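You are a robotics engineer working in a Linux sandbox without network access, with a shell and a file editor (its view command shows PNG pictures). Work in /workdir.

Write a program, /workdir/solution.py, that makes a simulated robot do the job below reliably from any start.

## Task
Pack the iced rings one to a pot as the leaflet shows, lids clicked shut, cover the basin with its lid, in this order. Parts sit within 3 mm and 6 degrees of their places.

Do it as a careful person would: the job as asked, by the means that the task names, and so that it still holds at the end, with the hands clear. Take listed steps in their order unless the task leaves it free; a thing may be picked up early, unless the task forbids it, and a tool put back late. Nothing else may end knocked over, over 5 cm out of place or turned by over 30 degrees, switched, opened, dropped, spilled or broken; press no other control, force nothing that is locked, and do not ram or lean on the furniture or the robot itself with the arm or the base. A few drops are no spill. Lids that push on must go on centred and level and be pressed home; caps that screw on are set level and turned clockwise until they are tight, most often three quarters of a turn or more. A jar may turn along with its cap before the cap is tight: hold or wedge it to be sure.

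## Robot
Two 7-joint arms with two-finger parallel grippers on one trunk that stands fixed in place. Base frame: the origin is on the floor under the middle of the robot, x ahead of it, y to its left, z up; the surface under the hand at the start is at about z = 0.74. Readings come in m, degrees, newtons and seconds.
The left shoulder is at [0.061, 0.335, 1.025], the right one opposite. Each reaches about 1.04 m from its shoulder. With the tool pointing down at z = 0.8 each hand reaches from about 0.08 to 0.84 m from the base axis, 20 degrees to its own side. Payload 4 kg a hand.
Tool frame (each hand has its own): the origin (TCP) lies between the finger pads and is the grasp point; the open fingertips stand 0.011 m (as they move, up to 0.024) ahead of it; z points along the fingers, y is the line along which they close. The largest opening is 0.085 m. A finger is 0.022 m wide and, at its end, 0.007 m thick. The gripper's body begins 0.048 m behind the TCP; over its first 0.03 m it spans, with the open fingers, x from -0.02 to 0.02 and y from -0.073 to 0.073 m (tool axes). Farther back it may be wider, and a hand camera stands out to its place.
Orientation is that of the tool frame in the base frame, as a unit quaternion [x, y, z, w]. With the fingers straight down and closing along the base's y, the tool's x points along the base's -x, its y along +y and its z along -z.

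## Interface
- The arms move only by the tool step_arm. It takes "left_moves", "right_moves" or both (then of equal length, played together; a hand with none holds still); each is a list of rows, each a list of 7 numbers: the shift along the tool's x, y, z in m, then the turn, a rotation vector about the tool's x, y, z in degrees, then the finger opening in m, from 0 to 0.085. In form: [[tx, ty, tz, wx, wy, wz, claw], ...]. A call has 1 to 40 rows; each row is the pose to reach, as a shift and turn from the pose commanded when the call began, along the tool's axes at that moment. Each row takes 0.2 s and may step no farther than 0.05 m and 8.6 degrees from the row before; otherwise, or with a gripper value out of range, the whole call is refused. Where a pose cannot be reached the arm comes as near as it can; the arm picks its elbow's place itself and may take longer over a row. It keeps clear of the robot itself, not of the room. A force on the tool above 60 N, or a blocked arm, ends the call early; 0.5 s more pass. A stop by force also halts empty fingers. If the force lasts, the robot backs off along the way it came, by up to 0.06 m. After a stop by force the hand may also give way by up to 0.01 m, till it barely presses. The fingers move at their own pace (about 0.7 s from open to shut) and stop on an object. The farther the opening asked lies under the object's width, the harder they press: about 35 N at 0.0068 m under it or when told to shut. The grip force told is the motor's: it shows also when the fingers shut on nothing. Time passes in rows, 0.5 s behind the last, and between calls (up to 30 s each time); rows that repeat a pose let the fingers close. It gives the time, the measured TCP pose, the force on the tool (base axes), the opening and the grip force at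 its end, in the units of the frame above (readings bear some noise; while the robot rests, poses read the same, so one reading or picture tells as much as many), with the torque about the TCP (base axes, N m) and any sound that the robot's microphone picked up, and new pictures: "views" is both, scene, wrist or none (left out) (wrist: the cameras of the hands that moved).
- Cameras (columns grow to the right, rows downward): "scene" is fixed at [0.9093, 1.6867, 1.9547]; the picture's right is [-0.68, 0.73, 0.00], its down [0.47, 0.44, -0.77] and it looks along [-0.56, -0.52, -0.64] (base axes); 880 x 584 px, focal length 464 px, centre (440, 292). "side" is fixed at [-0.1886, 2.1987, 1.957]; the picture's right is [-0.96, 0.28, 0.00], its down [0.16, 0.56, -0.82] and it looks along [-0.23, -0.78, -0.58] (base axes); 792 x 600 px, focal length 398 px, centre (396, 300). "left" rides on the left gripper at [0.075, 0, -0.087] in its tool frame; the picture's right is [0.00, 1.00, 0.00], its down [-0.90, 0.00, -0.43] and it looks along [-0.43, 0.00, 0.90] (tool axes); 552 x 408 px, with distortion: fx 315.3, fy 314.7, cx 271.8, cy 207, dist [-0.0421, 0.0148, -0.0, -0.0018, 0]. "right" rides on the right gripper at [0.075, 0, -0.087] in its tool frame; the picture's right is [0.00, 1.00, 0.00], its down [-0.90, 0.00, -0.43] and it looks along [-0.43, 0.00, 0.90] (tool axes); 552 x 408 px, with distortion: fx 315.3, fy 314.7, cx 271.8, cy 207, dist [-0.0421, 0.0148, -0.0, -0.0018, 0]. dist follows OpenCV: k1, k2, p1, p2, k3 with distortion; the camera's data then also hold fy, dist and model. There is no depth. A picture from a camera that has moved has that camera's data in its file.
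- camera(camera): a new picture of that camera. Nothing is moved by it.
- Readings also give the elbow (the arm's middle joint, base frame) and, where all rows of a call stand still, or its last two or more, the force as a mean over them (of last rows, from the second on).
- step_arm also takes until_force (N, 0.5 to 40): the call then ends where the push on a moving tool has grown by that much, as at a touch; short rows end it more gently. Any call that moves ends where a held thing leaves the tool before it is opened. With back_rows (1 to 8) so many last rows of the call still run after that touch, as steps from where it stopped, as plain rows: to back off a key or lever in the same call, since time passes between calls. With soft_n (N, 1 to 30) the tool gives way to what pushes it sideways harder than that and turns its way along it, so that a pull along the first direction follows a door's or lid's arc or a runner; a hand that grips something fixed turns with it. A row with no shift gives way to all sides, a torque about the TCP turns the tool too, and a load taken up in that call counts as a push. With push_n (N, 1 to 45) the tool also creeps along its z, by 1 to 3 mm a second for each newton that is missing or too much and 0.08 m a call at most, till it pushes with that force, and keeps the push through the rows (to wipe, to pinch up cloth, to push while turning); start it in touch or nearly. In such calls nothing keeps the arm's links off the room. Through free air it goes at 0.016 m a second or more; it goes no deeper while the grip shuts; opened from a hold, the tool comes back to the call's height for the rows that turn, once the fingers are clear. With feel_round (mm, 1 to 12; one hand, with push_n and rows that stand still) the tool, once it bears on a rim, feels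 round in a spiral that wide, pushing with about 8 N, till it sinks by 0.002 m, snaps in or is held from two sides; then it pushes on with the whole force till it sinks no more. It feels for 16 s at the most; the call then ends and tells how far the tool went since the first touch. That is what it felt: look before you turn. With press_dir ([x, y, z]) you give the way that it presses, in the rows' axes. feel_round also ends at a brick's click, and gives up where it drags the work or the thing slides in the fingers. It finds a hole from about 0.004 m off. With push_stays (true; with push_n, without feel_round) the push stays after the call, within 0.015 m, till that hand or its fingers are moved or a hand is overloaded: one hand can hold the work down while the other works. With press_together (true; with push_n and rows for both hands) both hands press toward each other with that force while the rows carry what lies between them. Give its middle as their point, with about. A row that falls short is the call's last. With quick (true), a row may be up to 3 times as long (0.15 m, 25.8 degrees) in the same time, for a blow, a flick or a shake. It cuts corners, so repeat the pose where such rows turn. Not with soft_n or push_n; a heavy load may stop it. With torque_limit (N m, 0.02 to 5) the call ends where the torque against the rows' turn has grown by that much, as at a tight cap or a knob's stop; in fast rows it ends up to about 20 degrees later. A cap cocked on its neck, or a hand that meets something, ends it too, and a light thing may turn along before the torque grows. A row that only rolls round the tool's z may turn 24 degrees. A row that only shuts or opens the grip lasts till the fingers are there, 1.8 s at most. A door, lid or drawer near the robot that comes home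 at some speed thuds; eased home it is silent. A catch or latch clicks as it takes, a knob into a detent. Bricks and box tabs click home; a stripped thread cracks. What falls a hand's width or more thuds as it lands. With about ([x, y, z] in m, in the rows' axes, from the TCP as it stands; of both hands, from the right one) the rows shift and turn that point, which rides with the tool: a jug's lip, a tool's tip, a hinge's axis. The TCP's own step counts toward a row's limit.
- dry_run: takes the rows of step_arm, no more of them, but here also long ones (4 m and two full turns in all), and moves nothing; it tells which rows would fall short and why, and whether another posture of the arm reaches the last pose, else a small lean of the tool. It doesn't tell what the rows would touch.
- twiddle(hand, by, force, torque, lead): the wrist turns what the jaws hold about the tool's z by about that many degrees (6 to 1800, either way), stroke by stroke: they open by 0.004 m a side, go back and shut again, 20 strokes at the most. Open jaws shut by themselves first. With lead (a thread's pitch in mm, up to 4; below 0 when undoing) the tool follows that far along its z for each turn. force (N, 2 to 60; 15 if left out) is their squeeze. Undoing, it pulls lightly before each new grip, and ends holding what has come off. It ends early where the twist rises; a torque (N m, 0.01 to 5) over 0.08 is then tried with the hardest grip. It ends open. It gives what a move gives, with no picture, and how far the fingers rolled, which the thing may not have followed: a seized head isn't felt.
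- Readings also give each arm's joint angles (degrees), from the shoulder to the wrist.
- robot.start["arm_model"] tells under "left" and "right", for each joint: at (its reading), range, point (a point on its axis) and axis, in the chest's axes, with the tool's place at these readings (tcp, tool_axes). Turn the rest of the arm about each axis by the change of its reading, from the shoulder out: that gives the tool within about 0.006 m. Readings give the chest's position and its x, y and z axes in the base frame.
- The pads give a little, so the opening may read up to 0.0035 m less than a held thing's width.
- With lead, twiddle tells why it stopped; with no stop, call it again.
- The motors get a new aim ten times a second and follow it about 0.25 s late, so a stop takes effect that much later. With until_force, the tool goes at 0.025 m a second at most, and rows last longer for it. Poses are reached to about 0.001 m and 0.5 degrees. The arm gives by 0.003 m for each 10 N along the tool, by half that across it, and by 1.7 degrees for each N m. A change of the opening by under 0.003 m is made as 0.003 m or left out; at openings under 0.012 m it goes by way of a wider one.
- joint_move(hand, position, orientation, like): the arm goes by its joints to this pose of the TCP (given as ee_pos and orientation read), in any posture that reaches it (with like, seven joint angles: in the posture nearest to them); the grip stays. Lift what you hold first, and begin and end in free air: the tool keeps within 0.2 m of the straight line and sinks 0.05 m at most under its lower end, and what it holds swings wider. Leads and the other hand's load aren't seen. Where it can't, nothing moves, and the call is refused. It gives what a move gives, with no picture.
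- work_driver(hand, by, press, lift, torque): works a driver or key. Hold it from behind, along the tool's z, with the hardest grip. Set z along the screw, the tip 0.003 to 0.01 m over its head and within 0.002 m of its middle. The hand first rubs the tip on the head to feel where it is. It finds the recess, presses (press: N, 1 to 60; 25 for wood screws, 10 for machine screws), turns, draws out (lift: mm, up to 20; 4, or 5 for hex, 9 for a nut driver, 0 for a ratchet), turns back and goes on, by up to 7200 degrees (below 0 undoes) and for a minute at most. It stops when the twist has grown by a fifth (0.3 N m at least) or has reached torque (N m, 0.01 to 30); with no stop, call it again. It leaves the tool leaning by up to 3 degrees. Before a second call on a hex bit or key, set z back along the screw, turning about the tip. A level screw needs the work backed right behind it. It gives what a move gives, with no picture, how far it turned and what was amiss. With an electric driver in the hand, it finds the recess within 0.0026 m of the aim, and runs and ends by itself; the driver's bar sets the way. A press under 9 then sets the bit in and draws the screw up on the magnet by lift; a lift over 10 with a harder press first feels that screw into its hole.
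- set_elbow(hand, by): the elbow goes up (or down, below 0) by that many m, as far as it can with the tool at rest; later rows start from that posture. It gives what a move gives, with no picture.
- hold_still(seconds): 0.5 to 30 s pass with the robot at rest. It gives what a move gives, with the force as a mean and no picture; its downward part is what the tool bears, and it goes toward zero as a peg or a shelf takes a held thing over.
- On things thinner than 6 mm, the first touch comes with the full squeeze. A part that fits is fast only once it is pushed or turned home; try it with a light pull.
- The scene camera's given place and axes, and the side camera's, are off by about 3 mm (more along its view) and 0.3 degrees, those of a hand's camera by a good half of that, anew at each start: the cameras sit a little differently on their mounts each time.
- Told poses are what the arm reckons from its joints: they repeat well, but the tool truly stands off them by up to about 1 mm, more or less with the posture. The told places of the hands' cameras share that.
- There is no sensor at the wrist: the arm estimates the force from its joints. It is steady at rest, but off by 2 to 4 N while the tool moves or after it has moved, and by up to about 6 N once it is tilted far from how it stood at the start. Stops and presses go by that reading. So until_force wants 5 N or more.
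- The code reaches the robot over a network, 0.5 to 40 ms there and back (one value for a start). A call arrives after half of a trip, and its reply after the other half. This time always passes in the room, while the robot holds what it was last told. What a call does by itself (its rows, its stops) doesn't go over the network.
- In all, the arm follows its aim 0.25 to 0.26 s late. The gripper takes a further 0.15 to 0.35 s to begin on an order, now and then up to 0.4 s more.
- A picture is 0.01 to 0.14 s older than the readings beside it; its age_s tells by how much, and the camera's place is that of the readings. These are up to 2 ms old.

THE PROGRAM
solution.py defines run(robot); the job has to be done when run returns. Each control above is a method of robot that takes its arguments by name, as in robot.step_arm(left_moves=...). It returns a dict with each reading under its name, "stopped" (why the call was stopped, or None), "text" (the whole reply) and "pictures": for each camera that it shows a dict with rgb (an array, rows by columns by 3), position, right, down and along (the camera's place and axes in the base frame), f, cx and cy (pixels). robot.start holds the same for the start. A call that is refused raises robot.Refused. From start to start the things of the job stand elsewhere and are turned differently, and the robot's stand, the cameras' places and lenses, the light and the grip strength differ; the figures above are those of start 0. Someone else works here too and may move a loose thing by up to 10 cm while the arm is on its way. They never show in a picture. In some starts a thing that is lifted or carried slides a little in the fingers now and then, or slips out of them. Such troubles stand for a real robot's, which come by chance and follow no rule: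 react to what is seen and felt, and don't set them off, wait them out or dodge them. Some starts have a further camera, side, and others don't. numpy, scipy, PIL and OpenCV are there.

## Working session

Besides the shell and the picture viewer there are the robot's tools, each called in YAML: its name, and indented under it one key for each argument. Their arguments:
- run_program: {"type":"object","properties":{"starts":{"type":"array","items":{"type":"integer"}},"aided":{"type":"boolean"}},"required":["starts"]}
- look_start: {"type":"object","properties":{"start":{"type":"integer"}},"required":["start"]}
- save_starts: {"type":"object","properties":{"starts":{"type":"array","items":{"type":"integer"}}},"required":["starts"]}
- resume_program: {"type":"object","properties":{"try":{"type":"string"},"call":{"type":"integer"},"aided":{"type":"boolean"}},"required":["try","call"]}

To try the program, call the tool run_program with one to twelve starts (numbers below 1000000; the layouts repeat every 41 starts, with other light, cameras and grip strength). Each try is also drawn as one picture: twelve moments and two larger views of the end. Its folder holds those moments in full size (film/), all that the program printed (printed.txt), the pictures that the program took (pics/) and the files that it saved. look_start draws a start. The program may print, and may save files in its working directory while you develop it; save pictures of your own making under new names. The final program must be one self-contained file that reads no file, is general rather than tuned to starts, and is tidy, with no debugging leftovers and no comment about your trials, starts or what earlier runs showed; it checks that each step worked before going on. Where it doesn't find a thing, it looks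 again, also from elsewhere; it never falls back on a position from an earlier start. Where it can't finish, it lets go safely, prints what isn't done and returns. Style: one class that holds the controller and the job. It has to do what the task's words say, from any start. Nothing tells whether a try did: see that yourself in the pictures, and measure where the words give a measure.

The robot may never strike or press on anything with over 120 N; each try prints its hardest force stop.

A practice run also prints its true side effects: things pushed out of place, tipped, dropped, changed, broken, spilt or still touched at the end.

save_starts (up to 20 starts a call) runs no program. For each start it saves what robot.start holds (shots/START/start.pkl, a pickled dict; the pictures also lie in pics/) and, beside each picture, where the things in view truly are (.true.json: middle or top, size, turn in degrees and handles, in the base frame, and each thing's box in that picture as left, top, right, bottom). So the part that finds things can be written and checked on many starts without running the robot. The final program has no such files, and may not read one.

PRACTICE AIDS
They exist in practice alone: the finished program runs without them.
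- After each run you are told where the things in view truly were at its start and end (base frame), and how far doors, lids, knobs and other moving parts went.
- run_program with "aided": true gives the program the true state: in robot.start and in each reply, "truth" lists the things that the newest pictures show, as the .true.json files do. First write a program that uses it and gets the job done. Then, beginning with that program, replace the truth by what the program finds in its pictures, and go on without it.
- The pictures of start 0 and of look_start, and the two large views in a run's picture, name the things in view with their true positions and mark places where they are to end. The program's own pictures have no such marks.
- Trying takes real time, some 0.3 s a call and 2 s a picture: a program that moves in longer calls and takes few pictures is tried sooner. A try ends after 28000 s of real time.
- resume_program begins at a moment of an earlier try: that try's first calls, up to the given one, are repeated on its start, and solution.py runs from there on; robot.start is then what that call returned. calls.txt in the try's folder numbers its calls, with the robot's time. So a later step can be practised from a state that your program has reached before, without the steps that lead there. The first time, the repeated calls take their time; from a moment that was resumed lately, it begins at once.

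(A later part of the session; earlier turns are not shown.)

View /workdir/v/a.png

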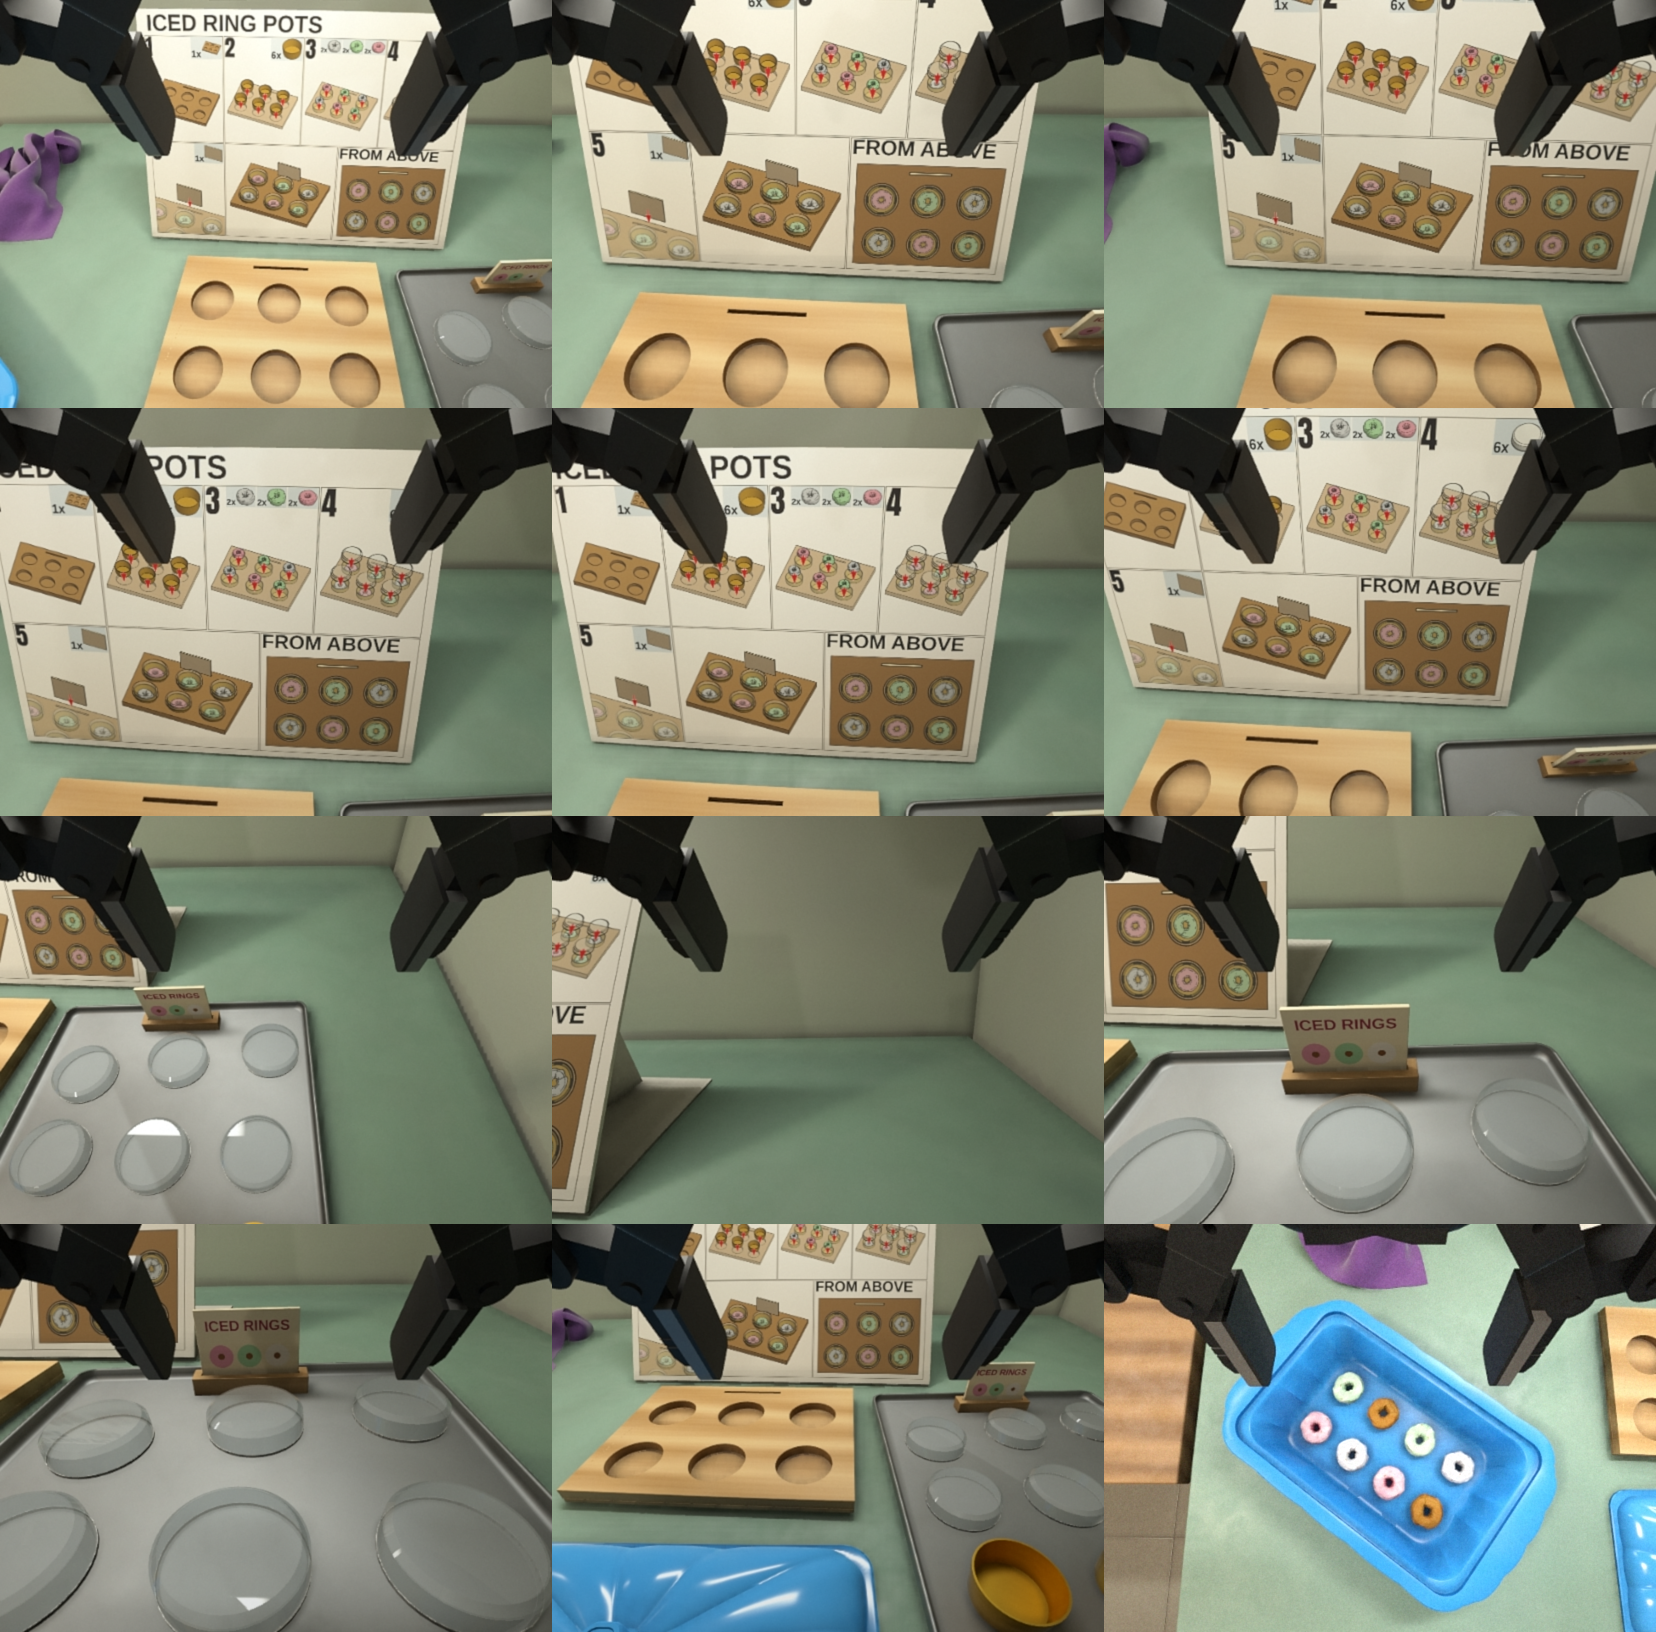

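View /workdir/runs/004_start0/film.png

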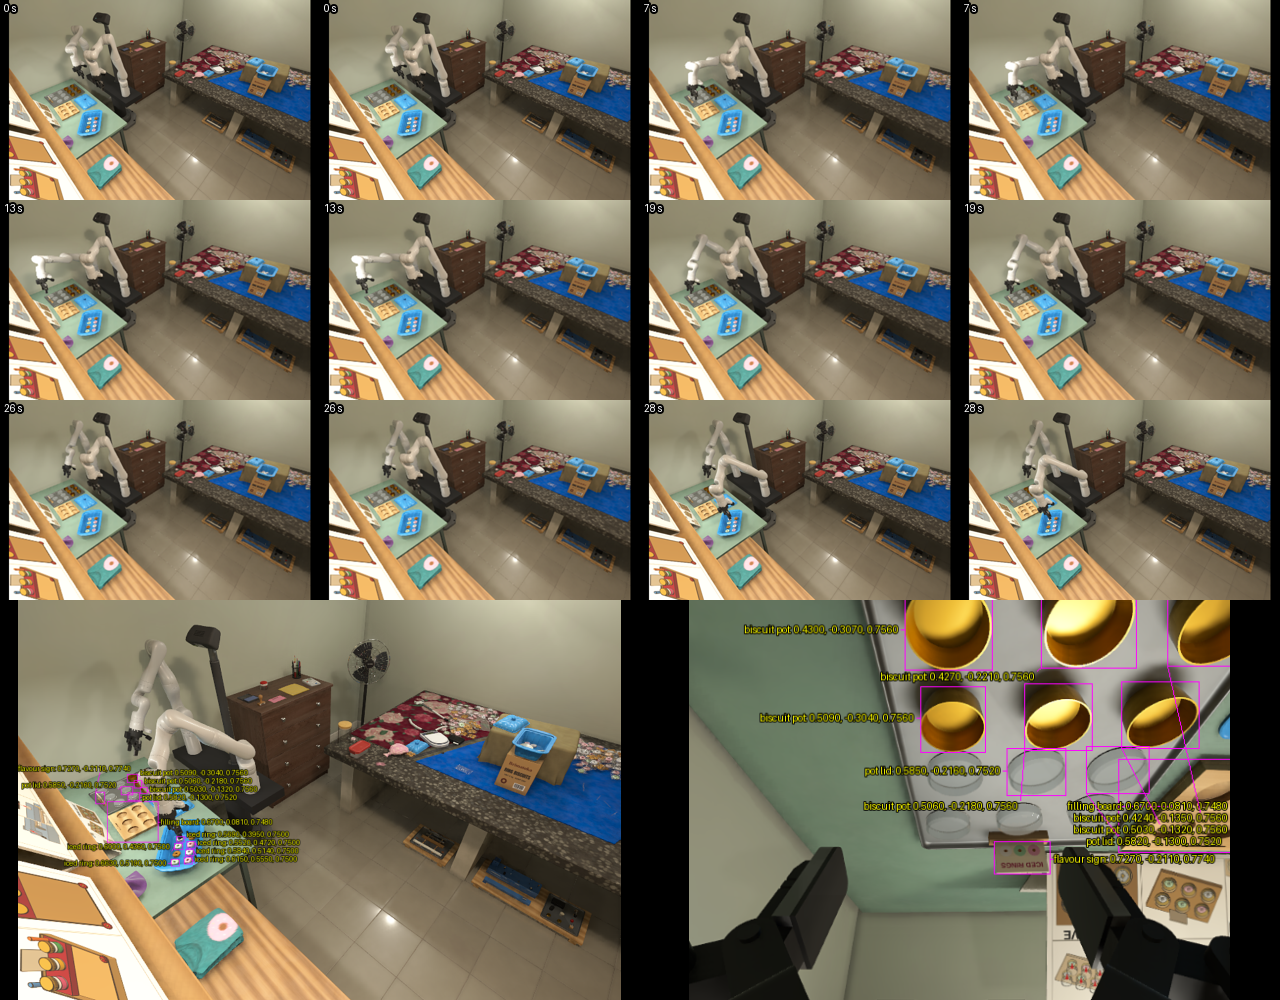

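View /workdir/runs/002_start1/pics/000_right.png

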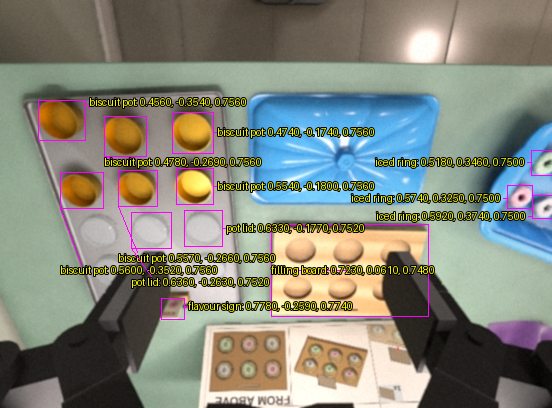

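```bash
cd /workdir; python3 - <<'E'
import pickle,cv2,numpy as np,json
ims=[]
for s in range(40):
    d=pickle.load(open(f'shots/{s}/start.pkl','rb'))
    p=d['pictures']['right']['rgb'][::-1,::-1]
    p=cv2.resize(p,(368,272),interpolation=cv2.INTER_AREA).copy()
    cv2.putText(p,str(s),(5,260),0,0.8,(255,0,0),2)
    ims.append(p)
cv2.imwrite('v/a.png',np.vstack([np.hstack(ims[i:i+5]) for i in range(12,37,5)])[:,:,::-1])
for s in range(40):
    t=json.load(open(f'/workdir/shots/{s}/pics/000_left.true.json'))['things']
    d=pickle.load(open(f'/workdir/shots/{s}/start.pkl','rb'))
    sg=[x for x in t if x['name']=='flavour sign'][0]
    R=np.array([x['centre'] for x in t if x['name']=='iced ring'])
    v=R[4]-R[0]
    print(s,'sign',sg['centre'],sg['yaw'],'L',d['left_ee_pos'],d['left_joint angles'],'R',d['right_ee_pos'],d['right_joint angles'],'basinyaw',round(np.degrees(np.arctan2(v[1],v[0]))),d['pictures']['left']['f'],d['pictures']['right']['f'])
E
```

```text
0 sign [0.727, -0.211, 0.774] -88.0 L [0.4126, 0.494, 1.1128] [7.4, 11.2, 41.2, 84.0, -7.4, 87.3, -146.4] R [0.376, -0.0095, 1.0047] [44.4, 21.4, -1.2, 87.7, 0.5, 71.0, 134.3] basinyaw 53 315.3 315.3
1 sign [0.778, -0.259, 0.774] -88.0 L [0.4706, 0.4144, 1.0046] [24.1, 21.6, 50.4, 94.9, -17.4, 71.7, -150.1] R [0.4559, -0.0639, 1.1071] [25.3, 23.4, -14.2, 66.4, 5.6, 90.7, 141.8] basinyaw -110 315.3 315.3
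2 sign [0.734, -0.359, 0.774] -95.0 L [0.5334, 0.423, 1.0409] [18.0, 28.9, 48.8, 77.6, -21.5, 83.0, -150.2] R [0.4535, -0.0773, 1.0986] [21.6, 22.5, -17.6, 69.7, 6.7, 88.8, 141.9] basinyaw -90 315.3 315.3
3 sign [0.72, -0.285, 0.774] -95.0 L [0.5459, 0.4563, 1.0112] [19.4, 37.7, 63.5, 77.5, -33.4, 84.5, -137.7] R [0.3755, -0.0298, 1.0187] [39.2, 19.0, -6.1, 88.7, 2.3, 72.3, 134.4] basinyaw -91 315.3 315.3
4 sign [0.727, -0.411, 0.774] -94.0 L [0.4028, 0.222, 1.1097] [-39.3, 21.8, -81.0, 86.6, 21.5, 89.8, 138.9] R [0.5218, -0.1527, 1.018] [-1.0, 31.6, -37.9, 75.8, 19.1, 79.1, 143.6] basinyaw -25 315.3 315.3
5 sign [0.829, -0.252, 0.774] -94.0 L [0.4928, 0.3711, 1.094] [127.3, -42.0, 86.1, 79.3, 42.8, 100.5, 147.0] R [0.3763, -0.0069, 1.0746] [46.0, 19.4, 0.5, 77.4, 0.1, 83.1, 134.7] basinyaw 54 315.3 315.3
6 sign [0.739, -0.343, 0.774] -89.0 L [0.4539, 0.2995, 1.0498] [-45.7, 38.8, -89.8, 90.2, 38.8, 89.6, 135.5] R [0.5306, -0.1162, 1.0032] [6.0, 34.2, -33.3, 72.8, 18.4, 78.2, 141.6] basinyaw -60 315.3 315.3
7 sign [0.723, -0.279, 0.774] -93.0 L [0.4288, 0.4575, 1.0674] [21.6, 14.1, 52.8, 91.3, -11.4, 80.1, -147.7] R [0.4556, -0.0612, 1.0116] [20.5, 26.4, -21.3, 80.6, 9.6, 74.8, 137.7] basinyaw -88 315.3 315.3
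8 sign [0.765, -0.293, 0.774] -91.0 L [0.497, 0.4656, 1.0287] [7.3, 23.5, 37.2, 84.1, -14.4, 77.3, -149.3] R [0.3749, -0.0286, 1.029] [39.0, 18.8, -6.2, 87.0, 2.1, 74.4, 134.5] basinyaw -104 315.3 315.3
9 sign [0.778, -0.375, 0.774] -89.0 L [0.4476, 0.3088, 1.0858] [-47.3, 39.6, -96.0, 85.9, 39.7, 96.9, 135.2] R [0.4431, -0.1233, 1.0909] [7.6, 19.4, -30.0, 77.4, 9.5, 85.6, 143.0] basinyaw 87 315.3 315.3
10 sign [0.728, -0.37, 0.774] -90.0 L [0.5057, 0.3707, 1.0727] [28.6, 23.4, 52.4, 80.0, -18.4, 85.5, -157.1] R [0.373, -0.0482, 1.0626] [35.1, 15.9, -9.1, 84.9, 2.5, 79.4, 135.7] basinyaw 125 315.3 315.3
11 sign [0.671, -0.264, 0.774] -91.0 L [0.4838, 0.437, 1.0262] [25.4, 26.0, 60.5, 88.8, -22.9, 78.6, -142.8] R [0.4527, -0.0809, 1.1099] [23.2, 21.8, -14.6, 68.3, 5.4, 90.5, 143.3] basinyaw 4 315.3 315.3
12 sign [0.726, -0.333, 0.774] -89.0 L [0.4514, 0.3017, 1.0886] [-30.6, 16.0, -46.4, 85.1, 11.8, 83.8, 164.1] R [0.455, -0.0689, 1.0521] [24.8, 23.6, -13.5, 76.2, 5.6, 80.8, 141.8] basinyaw -86 315.3 315.3
13 sign [0.735, -0.332, 0.774] -90.0 L [0.4632, 0.2848, 1.0818] [135.0, -44.1, 78.9, 86.6, 43.9, 100.2, 129.3] R [0.4517, -0.0868, 1.03] [13.3, 24.4, -28.2, 81.5, 11.6, 76.9, 138.1] basinyaw -82 315.3 315.3
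14 sign [0.668, -0.273, 0.774] -96.0 L [0.3709, 0.5058, 1.0899] [-2.7, 6.1, 30.6, 92.6, -3.1, 82.1, -146.4] R [0.3761, 0.0065, 1.0162] [46.4, 22.3, -0.4, 84.0, 0.2, 73.7, 133.3] basinyaw 5 315.3 315.3
15 sign [0.829, -0.244, 0.774] -84.0 L [0.507, 0.5509, 1.0334] [-0.7, 30.6, 44.7, 75.0, -21.3, 82.8, -136.1] R [0.3761, 0.0037, 1.0507] [47.1, 20.9, 1.1, 79.6, -0.4, 79.4, 134.0] basinyaw 59 315.3 315.3
16 sign [0.775, -0.231, 0.774] -91.0 L [0.4651, 0.4205, 1.0256] [21.6, 19.1, 47.2, 92.8, -14.4, 74.5, -152.1] R [0.3763, -0.005, 1.0704] [45.2, 19.6, -0.5, 78.0, 0.2, 82.3, 134.3] basinyaw 38 315.3 315.3
17 sign [0.719, -0.277, 0.774] -90.0 L [0.4555, 0.4241, 1.0911] [26.0, 16.7, 54.3, 84.6, -13.5, 85.6, -151.9] R [0.3763, -0.0041, 1.0257] [44.9, 21.0, -1.0, 84.3, 0.3, 74.7, 134.0] basinyaw -84 315.3 315.3
18 sign [0.818, -0.278, 0.774] -89.0 L [0.5245, 0.3687, 1.0255] [28.0, 28.1, 52.7, 83.2, -22.4, 79.7, -154.6] R [0.4568, -0.0568, 1.0024] [21.4, 27.1, -20.5, 81.1, 9.6, 73.5, 137.4] basinyaw 164 315.3 315.3
19 sign [0.779, -0.381, 0.774] -92.0 L [0.4743, 0.2651, 1.0844] [-36.5, 38.5, -87.5, 80.6, 38.7, 95.8, 134.3] R [0.4529, -0.0747, 1.0709] [23.9, 22.6, -14.0, 74.2, 5.3, 83.9, 142.7] basinyaw -177 315.3 315.3
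20 sign [0.814, -0.335, 0.774] -87.0 L [0.4082, 0.3595, 1.0837] [110.9, -33.9, 77.5, 95.6, 33.2, 92.2, 145.5] R [0.3745, -0.0351, 1.0176] [38.3, 18.6, -6.4, 89.5, 2.2, 72.0, 135.0] basinyaw 152 315.3 315.3
21 sign [0.674, -0.268, 0.774] -87.0 L [0.4804, 0.4029, 1.0308] [16.8, 18.9, 37.2, 89.8, -11.7, 75.2, -158.1] R [0.3754, 0.0164, 1.0945] [47.6, 21.5, 0.2, 70.7, -0.1, 87.8, 132.6] basinyaw -175 315.3 315.3
22 sign [0.77, -0.183, 0.774] -89.0 L [0.4434, 0.4727, 1.0986] [24.8, 19.6, 65.3, 83.3, -17.7, 88.2, -140.3] R [0.3759, 0.0172, 1.1011] [49.9, 21.5, 3.8, 69.5, -1.4, 89.0, 133.6] basinyaw -7 315.3 315.3
23 sign [0.813, -0.175, 0.774] -87.0 L [0.4125, 0.3536, 1.0977] [111.8, -31.1, 80.0, 92.6, 30.6, 92.9, 148.4] R [0.3749, 0.031, 1.033] [51.3, 24.0, 3.9, 78.2, -1.6, 77.8, 132.6] basinyaw 15 315.3 315.3
24 sign [0.722, -0.26, 0.774] -87.0 L [0.501, 0.3765, 1.0195] [29.2, 25.2, 53.2, 88.4, -20.5, 76.8, -153.9] R [0.3736, -0.0418, 1.0629] [34.5, 16.7, -10.9, 83.9, 3.1, 79.7, 134.6] basinyaw -86 315.3 315.3
25 sign [0.766, -0.291, 0.774] -89.0 L [0.4545, 0.2977, 1.1063] [-27.2, 15.6, -43.0, 81.6, 10.7, 87.0, 164.7] R [0.4537, -0.0737, 1.045] [20.7, 23.8, -18.9, 77.8, 7.6, 79.6, 140.6] basinyaw 94 315.3 315.3
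26 sign [0.68, -0.217, 0.774] -87.0 L [0.4742, 0.6168, 1.0071] [-19.3, 29.2, 25.7, 76.9, -12.5, 76.6, -135.0] R [0.3757, -0.0198, 1.0861] [43.5, 18.0, -1.2, 77.4, 0.4, 84.6, 135.3] basinyaw -43 315.3 315.3
27 sign [0.768, -0.363, 0.774] -87.0 L [0.4478, 0.309, 1.0798] [-18.2, 12.4, -26.7, 87.6, 5.6, 81.3, 171.1] R [0.5323, -0.1076, 1.0179] [7.6, 34.2, -32.5, 69.6, 17.7, 81.0, 141.8] basinyaw -176 315.3 315.3
28 sign [0.774, -0.236, 0.774] -88.0 L [0.4543, 0.4319, 1.103] [30.3, 18.9, 64.3, 82.8, -17.0, 88.8, -146.9] R [0.376, 0.0104, 1.0516] [47.2, 21.6, 0.4, 78.4, -0.2, 80.0, 133.2] basinyaw -64 315.3 315.3
29 sign [0.77, -0.346, 0.774] -96.0 L [0.4919, 0.3014, 1.0832] [-37.0, 31.0, -70.3, 78.3, 29.0, 90.1, 149.7] R [0.5198, -0.1591, 1.0273] [-3.2, 31.2, -40.6, 75.5, 20.0, 80.4, 143.6] basinyaw -11 315.3 315.3
30 sign [0.682, -0.243, 0.774] -91.0 L [0.5163, 0.4649, 1.0183] [12.0, 28.2, 46.1, 82.0, -20.4, 78.3, -145.3] R [0.3754, -0.0284, 1.052] [39.9, 18.0, -5.1, 83.8, 1.6, 78.2, 134.9] basinyaw -89 315.3 315.3
31 sign [0.826, -0.316, 0.774] -96.0 L [0.4792, 0.4028, 1.0833] [10.6, 16.2, 28.3, 81.9, -7.5, 83.7, -162.2] R [0.3769, -0.0073, 1.0372] [42.7, 20.5, -3.9, 83.0, 1.4, 76.6, 133.3] basinyaw -139 315.3 315.3
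32 sign [0.727, -0.263, 0.774] -82.0 L [0.4968, 0.3827, 1.0671] [18.9, 19.6, 37.4, 82.1, -11.8, 82.2, -161.5] R [0.3762, 0.0048, 1.0748] [47.0, 20.5, 0.9, 75.8, -0.3, 83.7, 133.8] basinyaw -177 315.3 315.3
33 sign [0.833, -0.239, 0.774] -89.0 L [0.4116, 0.3552, 1.0993] [116.6, -41.3, 70.2, 92.4, 39.3, 101.0, 136.6] R [0.3753, -0.0256, 1.1101] [44.4, 17.1, 0.8, 74.2, -0.2, 88.7, 136.5] basinyaw 73 315.3 315.3
34 sign [0.773, -0.242, 0.774] -94.0 L [0.5287, 0.4019, 1.0685] [19.6, 26.5, 47.0, 75.0, -19.1, 86.5, -154.6] R [0.3764, -0.0031, 1.1] [46.2, 19.4, 0.7, 72.8, -0.2, 87.7, 134.4] basinyaw 82 315.3 315.3
35 sign [0.785, -0.268, 0.774] -90.0 L [0.4337, 0.4526, 1.0911] [2.4, 11.3, 26.1, 86.3, -5.0, 83.5, -156.1] R [0.455, -0.0672, 1.0537] [28.5, 23.2, -7.6, 75.9, 2.9, 80.9, 143.9] basinyaw -99 315.3 315.3
36 sign [0.822, -0.215, 0.774] -83.0 L [0.4615, 0.4573, 1.0617] [6.3, 16.6, 32.9, 86.2, -9.1, 79.9, -153.0] R [0.3758, -0.0101, 1.0785] [45.2, 19.0, 0.1, 77.4, 0.0, 83.6, 134.9] basinyaw 35 315.3 315.3
37 sign [0.678, -0.346, 0.774] -90.0 L [0.4772, 0.404, 1.0805] [33.8, 23.4, 66.6, 83.5, -21.4, 87.0, -147.9] R [0.4519, -0.0856, 1.0733] [17.1, 22.5, -22.9, 75.1, 8.6, 84.0, 140.8] basinyaw -71 315.3 315.3
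38 sign [0.735, -0.243, 0.774] -86.0 L [0.4394, 0.4474, 1.0799] [0.0, 11.9, 21.9, 87.4, -4.5, 81.6, -157.8] R [0.3757, -0.0193, 1.0103] [42.7, 20.2, -2.4, 88.4, 0.9, 71.4, 134.8] basinyaw -69 315.3 315.3
39 sign [0.727, -0.35, 0.774] -89.0 L [0.4614, 0.2878, 1.0491] [-38.8, 26.2, -67.3, 89.1, 24.4, 80.8, 149.7] R [0.3755, -0.0353, 1.0577] [38.5, 17.2, -6.1, 84.0, 1.8, 78.9, 135.3] basinyaw -116 315.3 315.3
```

View /workdir/v/a.png

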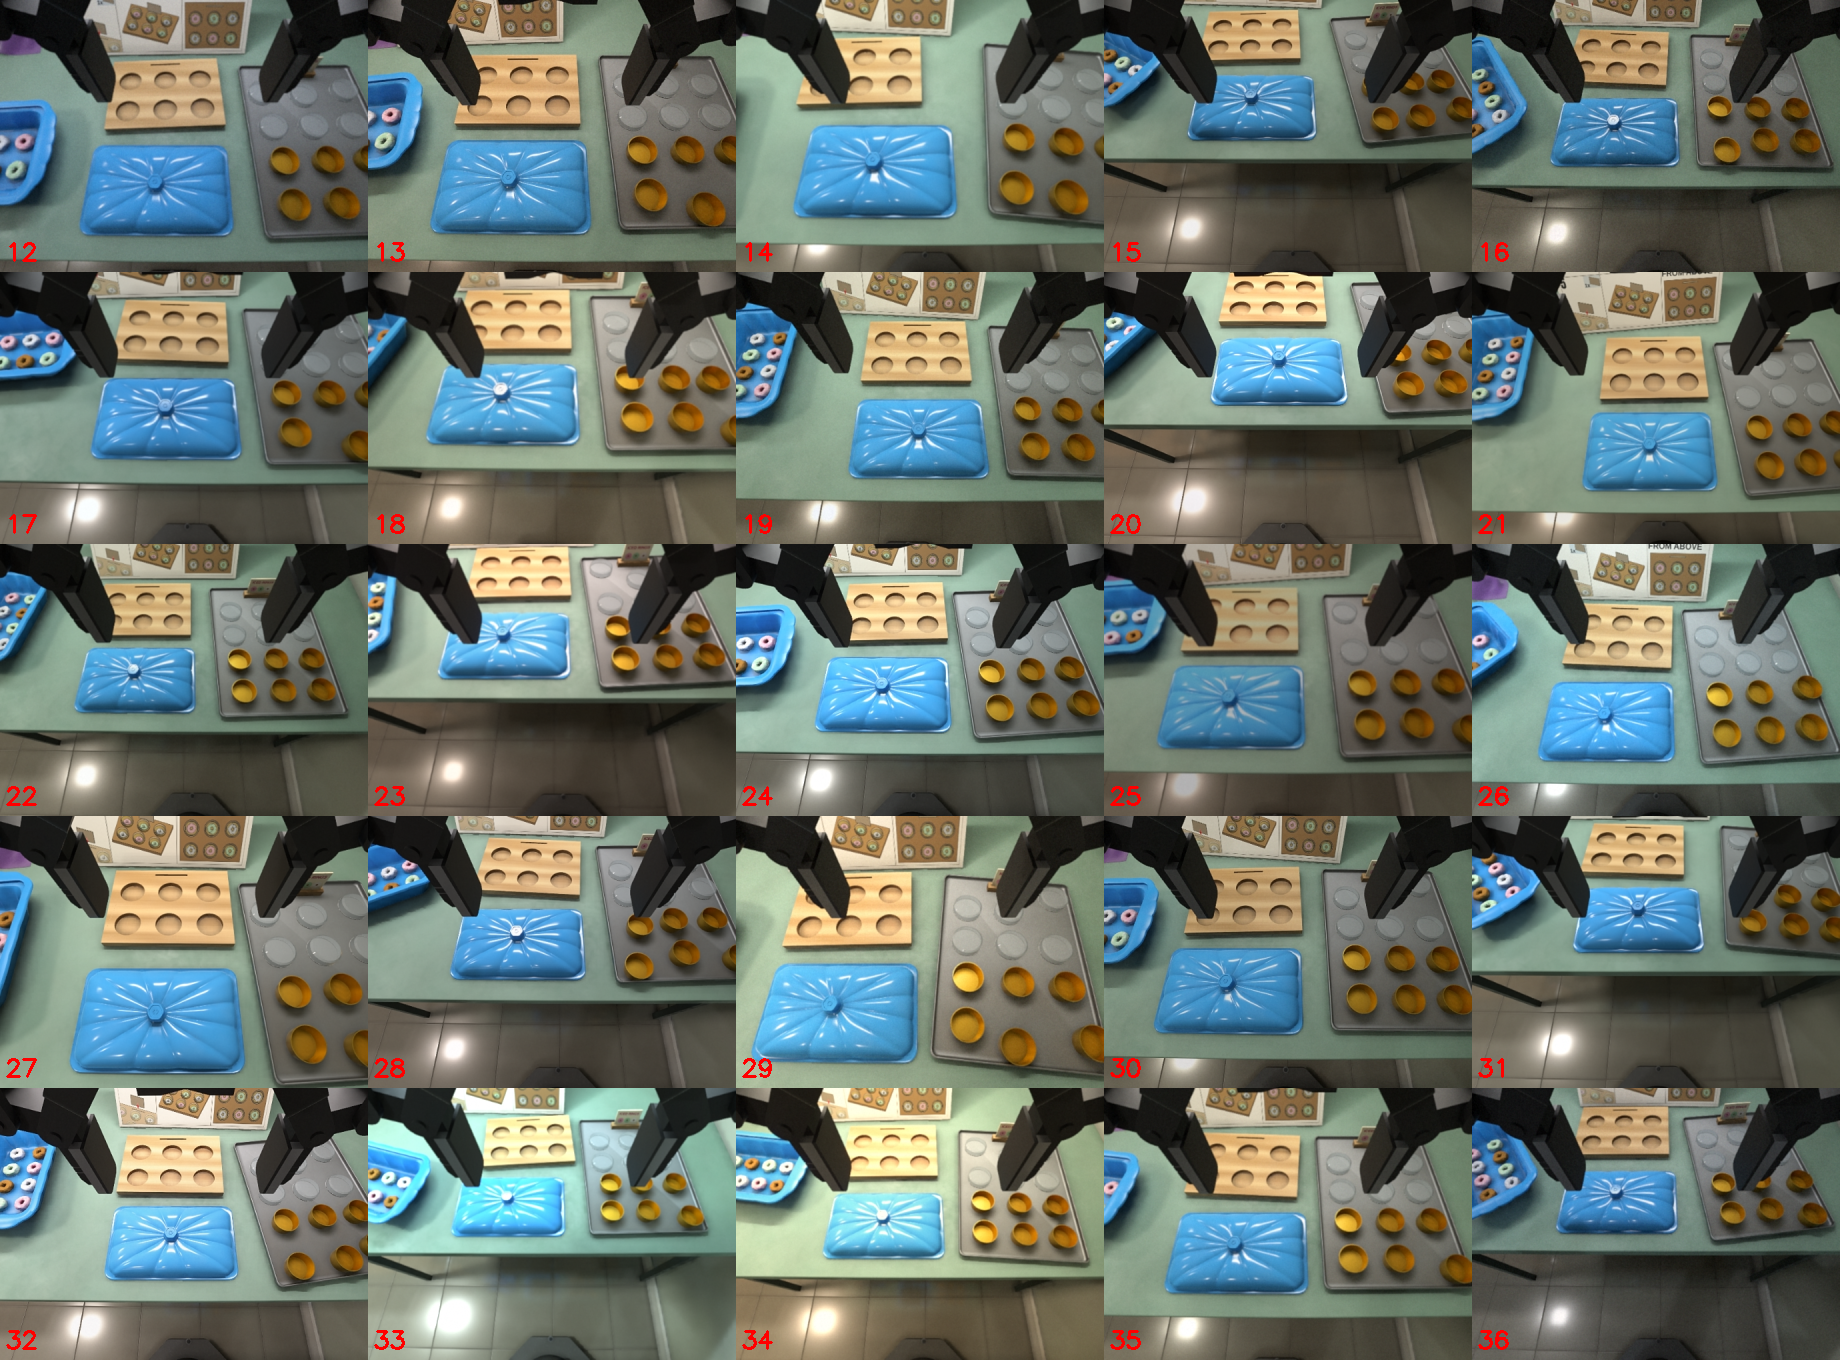

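```bash
cd /workdir; cat > dev/kin.py <<'E'
import numpy as np, pickle
from scipy.spatial.transform import Rotation as Rot
class Kin:
    def __init__(s,start,h):
        m=start['arm_model'][h]
        A=np.array(start['chest axes']).T; c=np.array(start['chest position'])
        s.at=np.array(m['at']); s.rng=np.array(m['range'])
        s.pt=np.array(m['point'])@A.T+c; s.ax=np.array(m['axis'])@A.T; s.ax/=np.linalg.norm(s.ax,axis=1)[:,None]
        s.tcp=A@np.array(m['tcp'])+c; s.R=A@np.array(m['tool_axes']).T
    def fk(s,q):
        R=np.eye(3); t=np.zeros(3); P=[];Z=[]
        for i in range(7):
            P.append(R@s.pt[i]+t); Z.append(R@s.ax[i])
            Ri=Rot.from_rotvec(s.ax[i]*np.radians(q[i]-s.at[i])).as_matrix()
            t=t+R@(s.pt[i]-Ri@s.pt[i]); R=R@Ri
        return R@s.tcp+t,R@s.R,np.array(P),np.array(Z)
    def ik(s,p,R,q0,it=80):
        q=np.array(q0,float)
        for _ in range(it):
            a,B,P,Z=s.fk(q)
            e=np.r_[p-a,0.3*Rot.from_matrix(R@B.T).as_rotvec()]
            J=np.vstack([np.cross(Z,a-P).T,0.3*Z.T])
            dq=J.T@np.linalg.solve(J@J.T+1e-4*np.eye(6),e)
            dq*=min(1,0.2/np.abs(dq).max())
            q=np.clip(q+np.degrees(dq),s.rng[:,0]+1,s.rng[:,1]-1)
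            if np.linalg.norm(e)<1e-4: break
        return q,np.linalg.norm(e)
def tool(yaw,pitch):
    return (Rot.from_euler('z',yaw,degrees=True)*Rot.from_euler('y',-pitch,degrees=True)).as_matrix()@np.diag([1.,-1,-1])
if __name__=='__main__':
    st=pickle.load(open('shots/0/start.pkl','rb'))
    for h in('left','right'):
        k=Kin(st,h); print(h,np.linalg.norm(np.diff(np.vstack([k.pt,k.tcp]),axis=0),axis=1).round(4))
        sg=1 if h=='left' else -1
        for p,yaw,pit in [([0.45,0.3*sg,1.0],0,0),([0.45,0.3*sg,0.95],0,25),([0.4,0.3*sg,0.76],0,45),([0.35,0.3*sg,0.76],0,45),([0.35,0.3*sg,0.9],0,45),([0.35,0.3*sg,0.76],0,25),([0.805,-0.2*sg,0.77],-36*sg,45),([0.805,-0.2*sg,0.87],-36*sg,45),([0.805,-0.2*sg,0.77],-20*sg,45),([0.805,0.075*sg*-1,0.79],-29*sg,28),([0.86,-0.121*sg,0.8],0,45),([0.86,-0.121*sg,0.8],0,55),([0.86,-0.121*sg,0.8],0,65)]:
            q,e=k.ik(np.array(p),tool(yaw,pit),[0,20,0,90,0,70,0])
            print(p,yaw,pit,q.round(0),round(e,4))
    for s in range(0,40,7):
        d=pickle.load(open(f'shots/{s}/start.pkl','rb'))
        print(s,[(d['pictures'][h]['f'],d['pictures'][h]['fy'],d['pictures'][h]['cx'],d['pictures'][h]['dist']) for h in('left','right')],d['chest position'])
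E
python3 dev/kin.py
```

```text
left [0.1285 0.2105 0.2104 0.2085 0.1059 0.1674 0.1421]
[0.45, 0.3, 1.0] 0 0 [ 3. 14. -1. 99.  0. 67. -4.] 0.0
[0.45, 0.3, 0.95] 0 25 [  5.   4.  -1. 129.   7.  22. -12.] 0.0
[0.4, 0.3, 0.76] 0 45 [  10.   70.   -5.  144.  -12. -106.   -8.] 0.2314
[0.35, 0.3, 0.76] 0 45 [  30.   89.   16.  144.  -11. -116.  -39.] 0.2216
[0.35, 0.3, 0.9] 0 45 [-27. -16. -36. 144.   3. -18. -15.] 0.2718
[0.35, 0.3, 0.76] 0 25 [ 10.  36.  -0. 144.  -7. -42.  -4.] 0.1945
[0.805, -0.2, 0.77] -36 45 [33. 77. -6. 38. 10. 20. -4.] 0.0001
[0.805, -0.2, 0.87] -36 45 [33. 69. -8. 37. 10. 29. -4.] 0.0001
[0.805, -0.2, 0.77] -20 45 [ 43.  79.  12.  33.  13.  27. -34.] 0.0
[0.805, -0.075, 0.79] -29 28 [27. 73. -6. 34.  7. 46. -2.] 0.0
[0.86, -0.121, 0.8] 0 45 [ 38.  89.  20.   3.  12.  55. -48.] 0.0094
[0.86, -0.121, 0.8] 0 55 [ 47.  82.  34.  31.  15.  31. -64.] 0.0001
[0.86, -0.121, 0.8] 0 65 [ 56.  88.  57.  40.   6.  20. -76.] 0.0
right [0.1285 0.2104 0.2105 0.2086 0.1059 0.1674 0.1421]
[0.45, -0.3, 1.0] 0 0 [ 3. 14. -1. 99.  0. 67. -5.] 0.0
[0.45, -0.3, 0.95] 0 25 [  5.   4.  -1. 129.   7.  22. -13.] 0.0
[0.4, -0.3, 0.76] 0 45 [  10.   70.   -5.  144.  -12. -106.   -8.] 0.2309
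[0.35, -0.3, 0.76] 0 45 [  31.   90.   16.  144.  -11. -116.  -40.] 0.2219
[0.35, -0.3, 0.9] 0 45 [-27. -16. -36. 144.   2. -18. -15.] 0.2711
[0.35, -0.3, 0.76] 0 25 [ 10.  36.  -0. 144.  -7. -42.  -4.] 0.1939
[0.805, 0.2, 0.77] 36 45 [33. 77. -6. 38. 10. 20. -4.] 0.0001
[0.805, 0.2, 0.87] 36 45 [33. 69. -8. 37. 10. 29. -4.] 0.0001
[0.805, 0.2, 0.77] 20 45 [ 43.  79.  12.  33.  13.  27. -34.] 0.0
[0.805, 0.075, 0.79] 29 28 [27. 73. -6. 34.  7. 46. -2.] 0.0
[0.86, 0.121, 0.8] 0 45 [ 38.  89.  20.   3.  12.  55. -48.] 0.0115
[0.86, 0.121, 0.8] 0 55 [ 47.  82.  34.  31.  15.  31. -64.] 0.0001
[0.86, 0.121, 0.8] 0 65 [ 56.  88.  57.  40.   6.  20. -76.] 0.0
0 [(315.3, 314.7, 271.8, array([-0.0421,  0.0148, -0.    , -0.0018,  0.    ])), (315.3, 314.7, 271.8, array([-0.0421,  0.0148, -0.    , -0.0018,  0.    ]))] [0.0001, -0.0001, 1.0249]
7 [(315.3, 314.7, 271.8, array([-0.0421,  0.0148, -0.    , -0.0018,  0.    ])), (315.3, 314.7, 271.8, array([-0.0421,  0.0148, -0.    , -0.0018,  0.    ]))] [-0.0, -0.0001, 1.0248]
14 [(315.3, 314.7, 271.8, array([-0.0421,  0.0148, -0.    , -0.0018,  0.    ])), (315.3, 314.7, 271.8, array([-0.0421,  0.0148, -0.    , -0.0018,  0.    ]))] [0.0001, 0.0001, 1.0247]
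21 [(315.3, 314.7, 271.8, array([-0.0421,  0.0148, -0.    , -0.0018,  0.    ])), (315.3, 314.7, 271.8, array([-0.0421,  0.0148, -0.    , -0.0018,  0.    ]))] [0.0001, -0.0001, 1.0249]
28 [(315.3, 314.7, 271.8, array([-0.0421,  0.0148, -0.    , -0.0018,  0.    ])), (315.3, 314.7, 271.8, array([-0.0421,  0.0148, -0.    , -0.0018,  0.    ]))] [0.0001, -0.0, 1.0248]
35 [(315.3, 314.7, 271.8, array([-0.0421,  0.0148, -0.    , -0.0018,  0.    ])), (315.3, 314.7, 271.8, array([-0.0421,  0.0148, -0.    , -0.0018,  0.    ]))] [-0.0003, 0.0001, 1.0248]
```

```bash
cd /workdir; cat > dev/base.py <<'E'
import numpy as np, cv2, pickle, json
from scipy.spatial.transform import Rotation as Rot

def tool(yaw=0.,pitch=0.,roll=0.):
    return (Rot.from_euler('z',yaw,degrees=True)*Rot.from_euler('y',-pitch,degrees=True)*Rot.from_euler('x',roll,degrees=True)).as_matrix()@np.diag([1.,-1,-1])
CAM=np.array([0.075,0,-0.087]); ALONG=np.array([-0.43,0,0.903])
def aim(pt,dist,yaw,pitch):
    R=tool(yaw,pitch); return np.array(pt)-R@(CAM+dist*ALONG),R

class B:
    def __init__(s,robot):
        s.r=robot; s.last=robot.start; s.n=0
        s.w={h:min(0.085,s.last[h+'_width']) for h in('left','right')}
    def meas(s,h):
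        return np.array(s.last[h+'_ee_pos'],float),Rot.from_quat(s.last[h+'_orientation']).as_matrix()
    def jm(s,h,p,R,like):
        s.last=s.r.joint_move(hand=h,position=list(map(float,p)),orientation=list(map(float,Rot.from_matrix(R).as_quat())),like=like)
        s.rep(h,np.array(p),R)
    def rep(s,h,P,Q):
        p,R=s.meas(h)
        print(h[0],'t',s.last['time_s'],'p',p.round(4),'err',((p-P)*1000).round(1),'ang',np.degrees(Rot.from_matrix(Q.T@R).magnitude()).round(2),'F',s.last[h+'_contact_force'],'w',s.last[h+'_width'],s.last[h+'_finger_force'],'q',np.round(s.last[h+'_joint angles']).astype(int),s.last['stopped'] or '',[l for l in s.last['text'].split('\n') if not l.startswith(('left_','right_','chest','time_s','pictures')) and 'joints allow' not in l] or '')
    def go(s,h,way,views='none',step=0.04,hold=0,**kw):
        p,R=s.meas(h); w=s.w[h]; pts=[]
        for (q,Q,ww,*st) in way:
            q=p if q is None else np.array(q,float); Q=R if Q is None else Q; ww=w if ww is None else ww
            rv=Rot.from_matrix(R.T@Q).as_rotvec()
            n=max(1,int(np.ceil(max(np.linalg.norm(q-p)/(st[0] if st else step),np.degrees(np.linalg.norm(rv))/7.5))))
            for i in range(1,n+1): pts.append((p+(q-p)*i/n,R@Rot.from_rotvec(rv*i/n).as_matrix(),ww))
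            p,R,w=q,Q,ww
        pts+=[pts[-1]]*hold
        while pts:
            ch,pts=pts[:40],pts[40:]
            p0,R0=s.meas(h)
            rows=[[*map(float,R0.T@(p-p0)),*map(float,Rot.from_matrix(R0.T@R).as_rotvec(degrees=True)),float(w)] for p,R,w in ch]
            s.last=s.r.step_arm(**{h+'_moves':rows},views=views if not pts else 'none',**kw)
            s.w[h]=ch[-1][2]
            if s.last['stopped']: break
        s.rep(h,*ch[-1][:2])
        return s.last
    def save(s,name,res=None):
        pickle.dump(res or s.last,open(name+'.pkl','wb'))
    def snap(s,h,name,p=None,R=None,w=None):
        s.go(h,[(p,R,w)],views='wrist',hold=2); s.save(name)
E
cat > dev/e1.py <<'E'
def run(robot):
    b=B(robot)
    b.jm('left',[0.42,0.5,1.0],tool(0,10),[0,15,0,100,0,55,0])
    b.jm('right',[0.45,-0.2,1.0],tool(0,10),[0,15,0,100,0,55,0])
    bd=[0.67,0.081,0.757]
    V=[(bd,.36,30,25.5),(bd,.25,30,25.5),(bd,.25,0,25.5),(bd,.25,60,25.5),(bd,.22,30,50),(bd,.2,0,60),([0.72,0.08,0.757],.17,0,45),([0.63,0.0,0.757],.16,0,25.5),
       ([0.5,0.08,0.76],.38,30,25.5),([0.48,0.08,0.78],.25,70,60),([0.48,0.08,0.8],.17,70,65),([0.48,0.08,0.8],.17,30,25.5),
       ([0.58,-0.22,0.75],.40,0,25.5),([0.63,-0.22,0.75],.25,0,25.5),([0.582,-0.13,0.755],.16,0,25.5),([0.582,-0.13,0.755],.16,0,45),([0.727,-0.211,0.78],.17,0,25.5),([0.727,-0.211,0.78],.17,0,60),([0.727,-0.211,0.78],.17,-50,60),
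       ([0.503,-0.132,0.76],.16,0,25.5),([0.503,-0.132,0.76],.17,-60,45)]
    for i,v in enumerate(V):
        p,R=aim(*v); b.snap('right',f'r{i}',p,R)
    b.go('right',[([0.45,-0.2,1.0],tool(0,10),None)])
    bs=[0.59,0.475,0.76]
    for i,v in enumerate([(bs,.4,0,25.5),(bs,.3,0,25.5),(bs,.3,50,25.5),(bs,.3,-40,40),(bs,.3,10,55),(bs,.2,0,25.5),(bs,.16,0,25.5),([0.5,0.08,0.76],.38,-30,25.5),(bd,.25,-30,25.5)]):
        p,R=aim(*v); b.snap('left',f'l{i}',p,R)
E
cat dev/base.py dev/e1.py > solution.py
cat > dev/grid.py <<'E'
import sys,pickle,cv2,numpy as np
def grid(run,names,out='v/a.png',cols=3):
    ims=[]
    for n in names:
        d=pickle.load(open(f'{run}/{n}.pkl','rb'))
        p=[v for k,v in d['pictures'].items() if k in('left','right')][0]['rgb'].copy()
        cv2.putText(p,n,(5,25),0,0.8,(255,0,0),2); ims.append(p)
    while len(ims)%cols: ims.append(ims[0]*0)
    cv2.imwrite(out,np.vstack([np.hstack(ims[i:i+cols]) for i in range(0,len(ims),cols)])[:,:,::-1])
if __name__=='__main__': grid(sys.argv[2],sys.argv[3:],sys.argv[1])
E
```

```text
(no output)
```

run_program:
  starts: [0]

```text
start 0: the program ran to its end; ended at 88 s after 33 calls; force stops 0; side effects: none; picture: runs/005_start0/film.png
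truly, at the start (base frame, m): filling board middle [0.67, 0.081, 0.748], turned -92.0 degrees; biscuit pot middle [0.424, -0.135, 0.756], turned -88.0 degrees; iced ring middle [0.552, 0.472, 0.75], turned 143.0 degrees; biscuit pot middle [0.427, -0.221, 0.756], turned -88.0 degrees; iced ring middle [0.663, 0.519, 0.75], turned -167.0 degrees; biscuit pot middle [0.43, -0.307, 0.756], turned -88.0 degrees; iced ring middle [0.584, 0.514, 0.75], turned -117.0 degrees; biscuit pot middle [0.503, -0.132, 0.756], turned -88.0 degrees; iced ring middle [0.569, 0.395, 0.75], turned -67.0 degrees; biscuit pot middle [0.506, -0.218, 0.756], turned -88.0 degrees; iced ring middle [0.615, 0.555, 0.75], turned -17.0 degrees; biscuit pot middle [0.509, -0.304, 0.756], turned -88.0 degrees; iced ring middle [0.6, 0.436, 0.75], turned 33.0 degrees; flavour sign middle [0.727, -0.211, 0.774], turned -88.0 degrees; pot lid middle [0.582, -0.13, 0.752], turned -88.0 degrees; pot lid middle [0.585, -0.216, 0.752], turned -88.0 degrees
truly, at the end (base frame, m): filling board middle [0.678, 0.139, 0.748], turned -92.0 degrees; biscuit pot middle [0.424, -0.135, 0.756], turned -88.0 degrees; iced ring middle [0.552, 0.472, 0.75], turned 143.0 degrees; biscuit pot middle [0.427, -0.221, 0.756], turned -88.0 degrees; iced ring middle [0.663, 0.519, 0.75], turned -167.0 degrees; biscuit pot middle [0.43, -0.307, 0.756], turned -88.0 degrees; iced ring middle [0.584, 0.514, 0.75], turned -117.0 degrees; biscuit pot middle [0.503, -0.132, 0.756], turned -88.0 degrees; iced ring middle [0.569, 0.395, 0.75], turned -67.0 degrees; biscuit pot middle [0.506, -0.218, 0.756], turned -88.0 degrees; iced ring middle [0.615, 0.555, 0.75], turned -17.0 degrees; biscuit pot middle [0.509,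 -0.304, 0.756], turned -88.0 degrees; iced ring middle [0.6, 0.436, 0.75], turned 33.0 degrees; flavour sign middle [0.727, -0.211, 0.774], turned -88.0 degrees; pot lid middle [0.582, -0.13, 0.752], turned -88.0 degrees; pot lid middle [0.585, -0.216, 0.752], turned -88.0 degrees
.889 ] err [ 0.4 -0.4 -0.2] ang 0.26 F [-1.7, 0.9, 0.6] w 0.0851 0.0 q [ 38  31  33 108 -30  23  13]  
r t 50.6 p [ 0.5521 -0.1298  0.8041] err [ 0.4  0.2 -0.1] ang 0.19 F [-0.5, -0.6, -1.2] w 0.0851 0.0 q [ 48  40  28 114 -36   8   5]  
r t 52.3 p [ 0.537  -0.1298  0.7915] err [0.  0.2 0.2] ang 0.33 F [-1.7, 0.9, 0.1] w 0.0851 0.0 q [ 50  46  17 130 -31 -33 -10]  
r t 54.2 p [ 0.6968 -0.2106  0.8393] err [0.1 0.4 0.1] ang 0.49 F [-1.1, 1.2, -2.1] w 0.0851 0.1 q [ 22  43  15  90 -12  22  -2]  
r t 56.4 p [ 0.6683 -0.2109  0.8113] err [-0.2  0.1 -0.3] ang 0.47 F [-1.5, 0.5, -0.4] w 0.0851 0.1 q [ 35  54  22 123 -13 -50 -18]  
r t 59.5 p [ 0.6889 -0.1662  0.8122] err [-0.5 -0.1  0.6] ang 0.28 F [0.4, 0.0, -0.3] w 0.0851 0.1 q [ 72  98  94  76 -49  55 -62]  
r t 62.0 p [ 0.4725 -0.1321  0.8082] err [-0.2 -0.1 -1. ] ang 0.29 F [-0.5, 1.5, -0.8] w 0.0851 0.0 q [ 54  34  26 127 -33   0  -2]  
r t 64.7 p [ 0.4792 -0.0907  0.8055] err [ 0.4 -0.6 -0.2] ang 0.26 F [0.6, -0.3, -0.5] w 0.0851 0.1 q [ 92  82  81  91 -38  64 -76]  
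r t 67.2 p [ 0.4509 -0.1992  1.0008] err [0.9 0.8 0.8] ang 0.41 F [-0.5, 1.1, -1.3] w 0.0851 0.0 q [ 76  19  72 106 -21  59   4]  
l t 68.9 p [0.5598 0.4745 1.0487] err [ 0.3 -0.5 -0.5] ang 0.17 F [-0.9, -0.7, -0.8] w 0.0851 0.0 q [-25  14  -4  96 -11  47  27]  
l t 70.4 p [0.5591 0.4746 0.9493] err [-0.5 -0.4  0.1] ang 0.41 F [-0.9, -1.1, 0.6] w 0.0851 0.1 q [-26  20  -6 107 -14  30  32]  
l t 72.8 p [0.5705 0.4515 0.9498] err [ 0.1 -0.2  0.6] ang 0.17 F [-2.0, -0.2, -0.3] w 0.0851 0.1 q [ 28  28  44 103  -4  37 -38]  
l t 76.5 p [0.5315 0.5245 0.9351] err [ 0.4  0.1 -0.5] ang 0.35 F [-2.4, -0.6, -2.2] w 0.0851 0.1 q [-78  44 -53  99  -8  41  83]  
l t 78.5 p [0.4833 0.4668 0.9144] err [11.2 12.6  4.7] ang 9.66 F [-1.1, -1.2, 1.6] w 0.0851 0.1 q [-84  47 -72 145 -24 -37  66]  ['left hand out of reach, approached as far as the arm can: row 6 (row 6: joint 4 at its end (1 is at the shoulder); short by 0.005 m and 2.0 degrees)']
l t 81.1 p [0.5604 0.4758 0.8491] err [ 0.8  0.8 -0.1] ang 0.17 F [-0.2, -3.6, 0.4] w 0.0851 0.0 q [-19  31   4 114 -47  16  66]  
l t 82.2 p [0.5587 0.4752 0.8102] err [-1.   0.2  1. ] ang 0.12 F [-1.6, 0.4, 2.1] w 0.0851 0.1 q [-27  36  -7 116 -52   7  73]  
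l t 85.5 p [0.4755 0.0945 1.0276] err [ 1.9 -0.7 -1.6] ang 0.56 F [-0.9, -1.5, -0.6] w 0.0851 0.1 q [ 46   8  19 107  -5  40   5]  
l t 87.6 p [0.6438 0.0954 0.8962] err [ 0.1 -0.8 -0. ] ang 0.15 F [-0.6, -3.1, -0.6] w 0.0851 0.1 q [ 27  36  12  92 -24  30  30]
```

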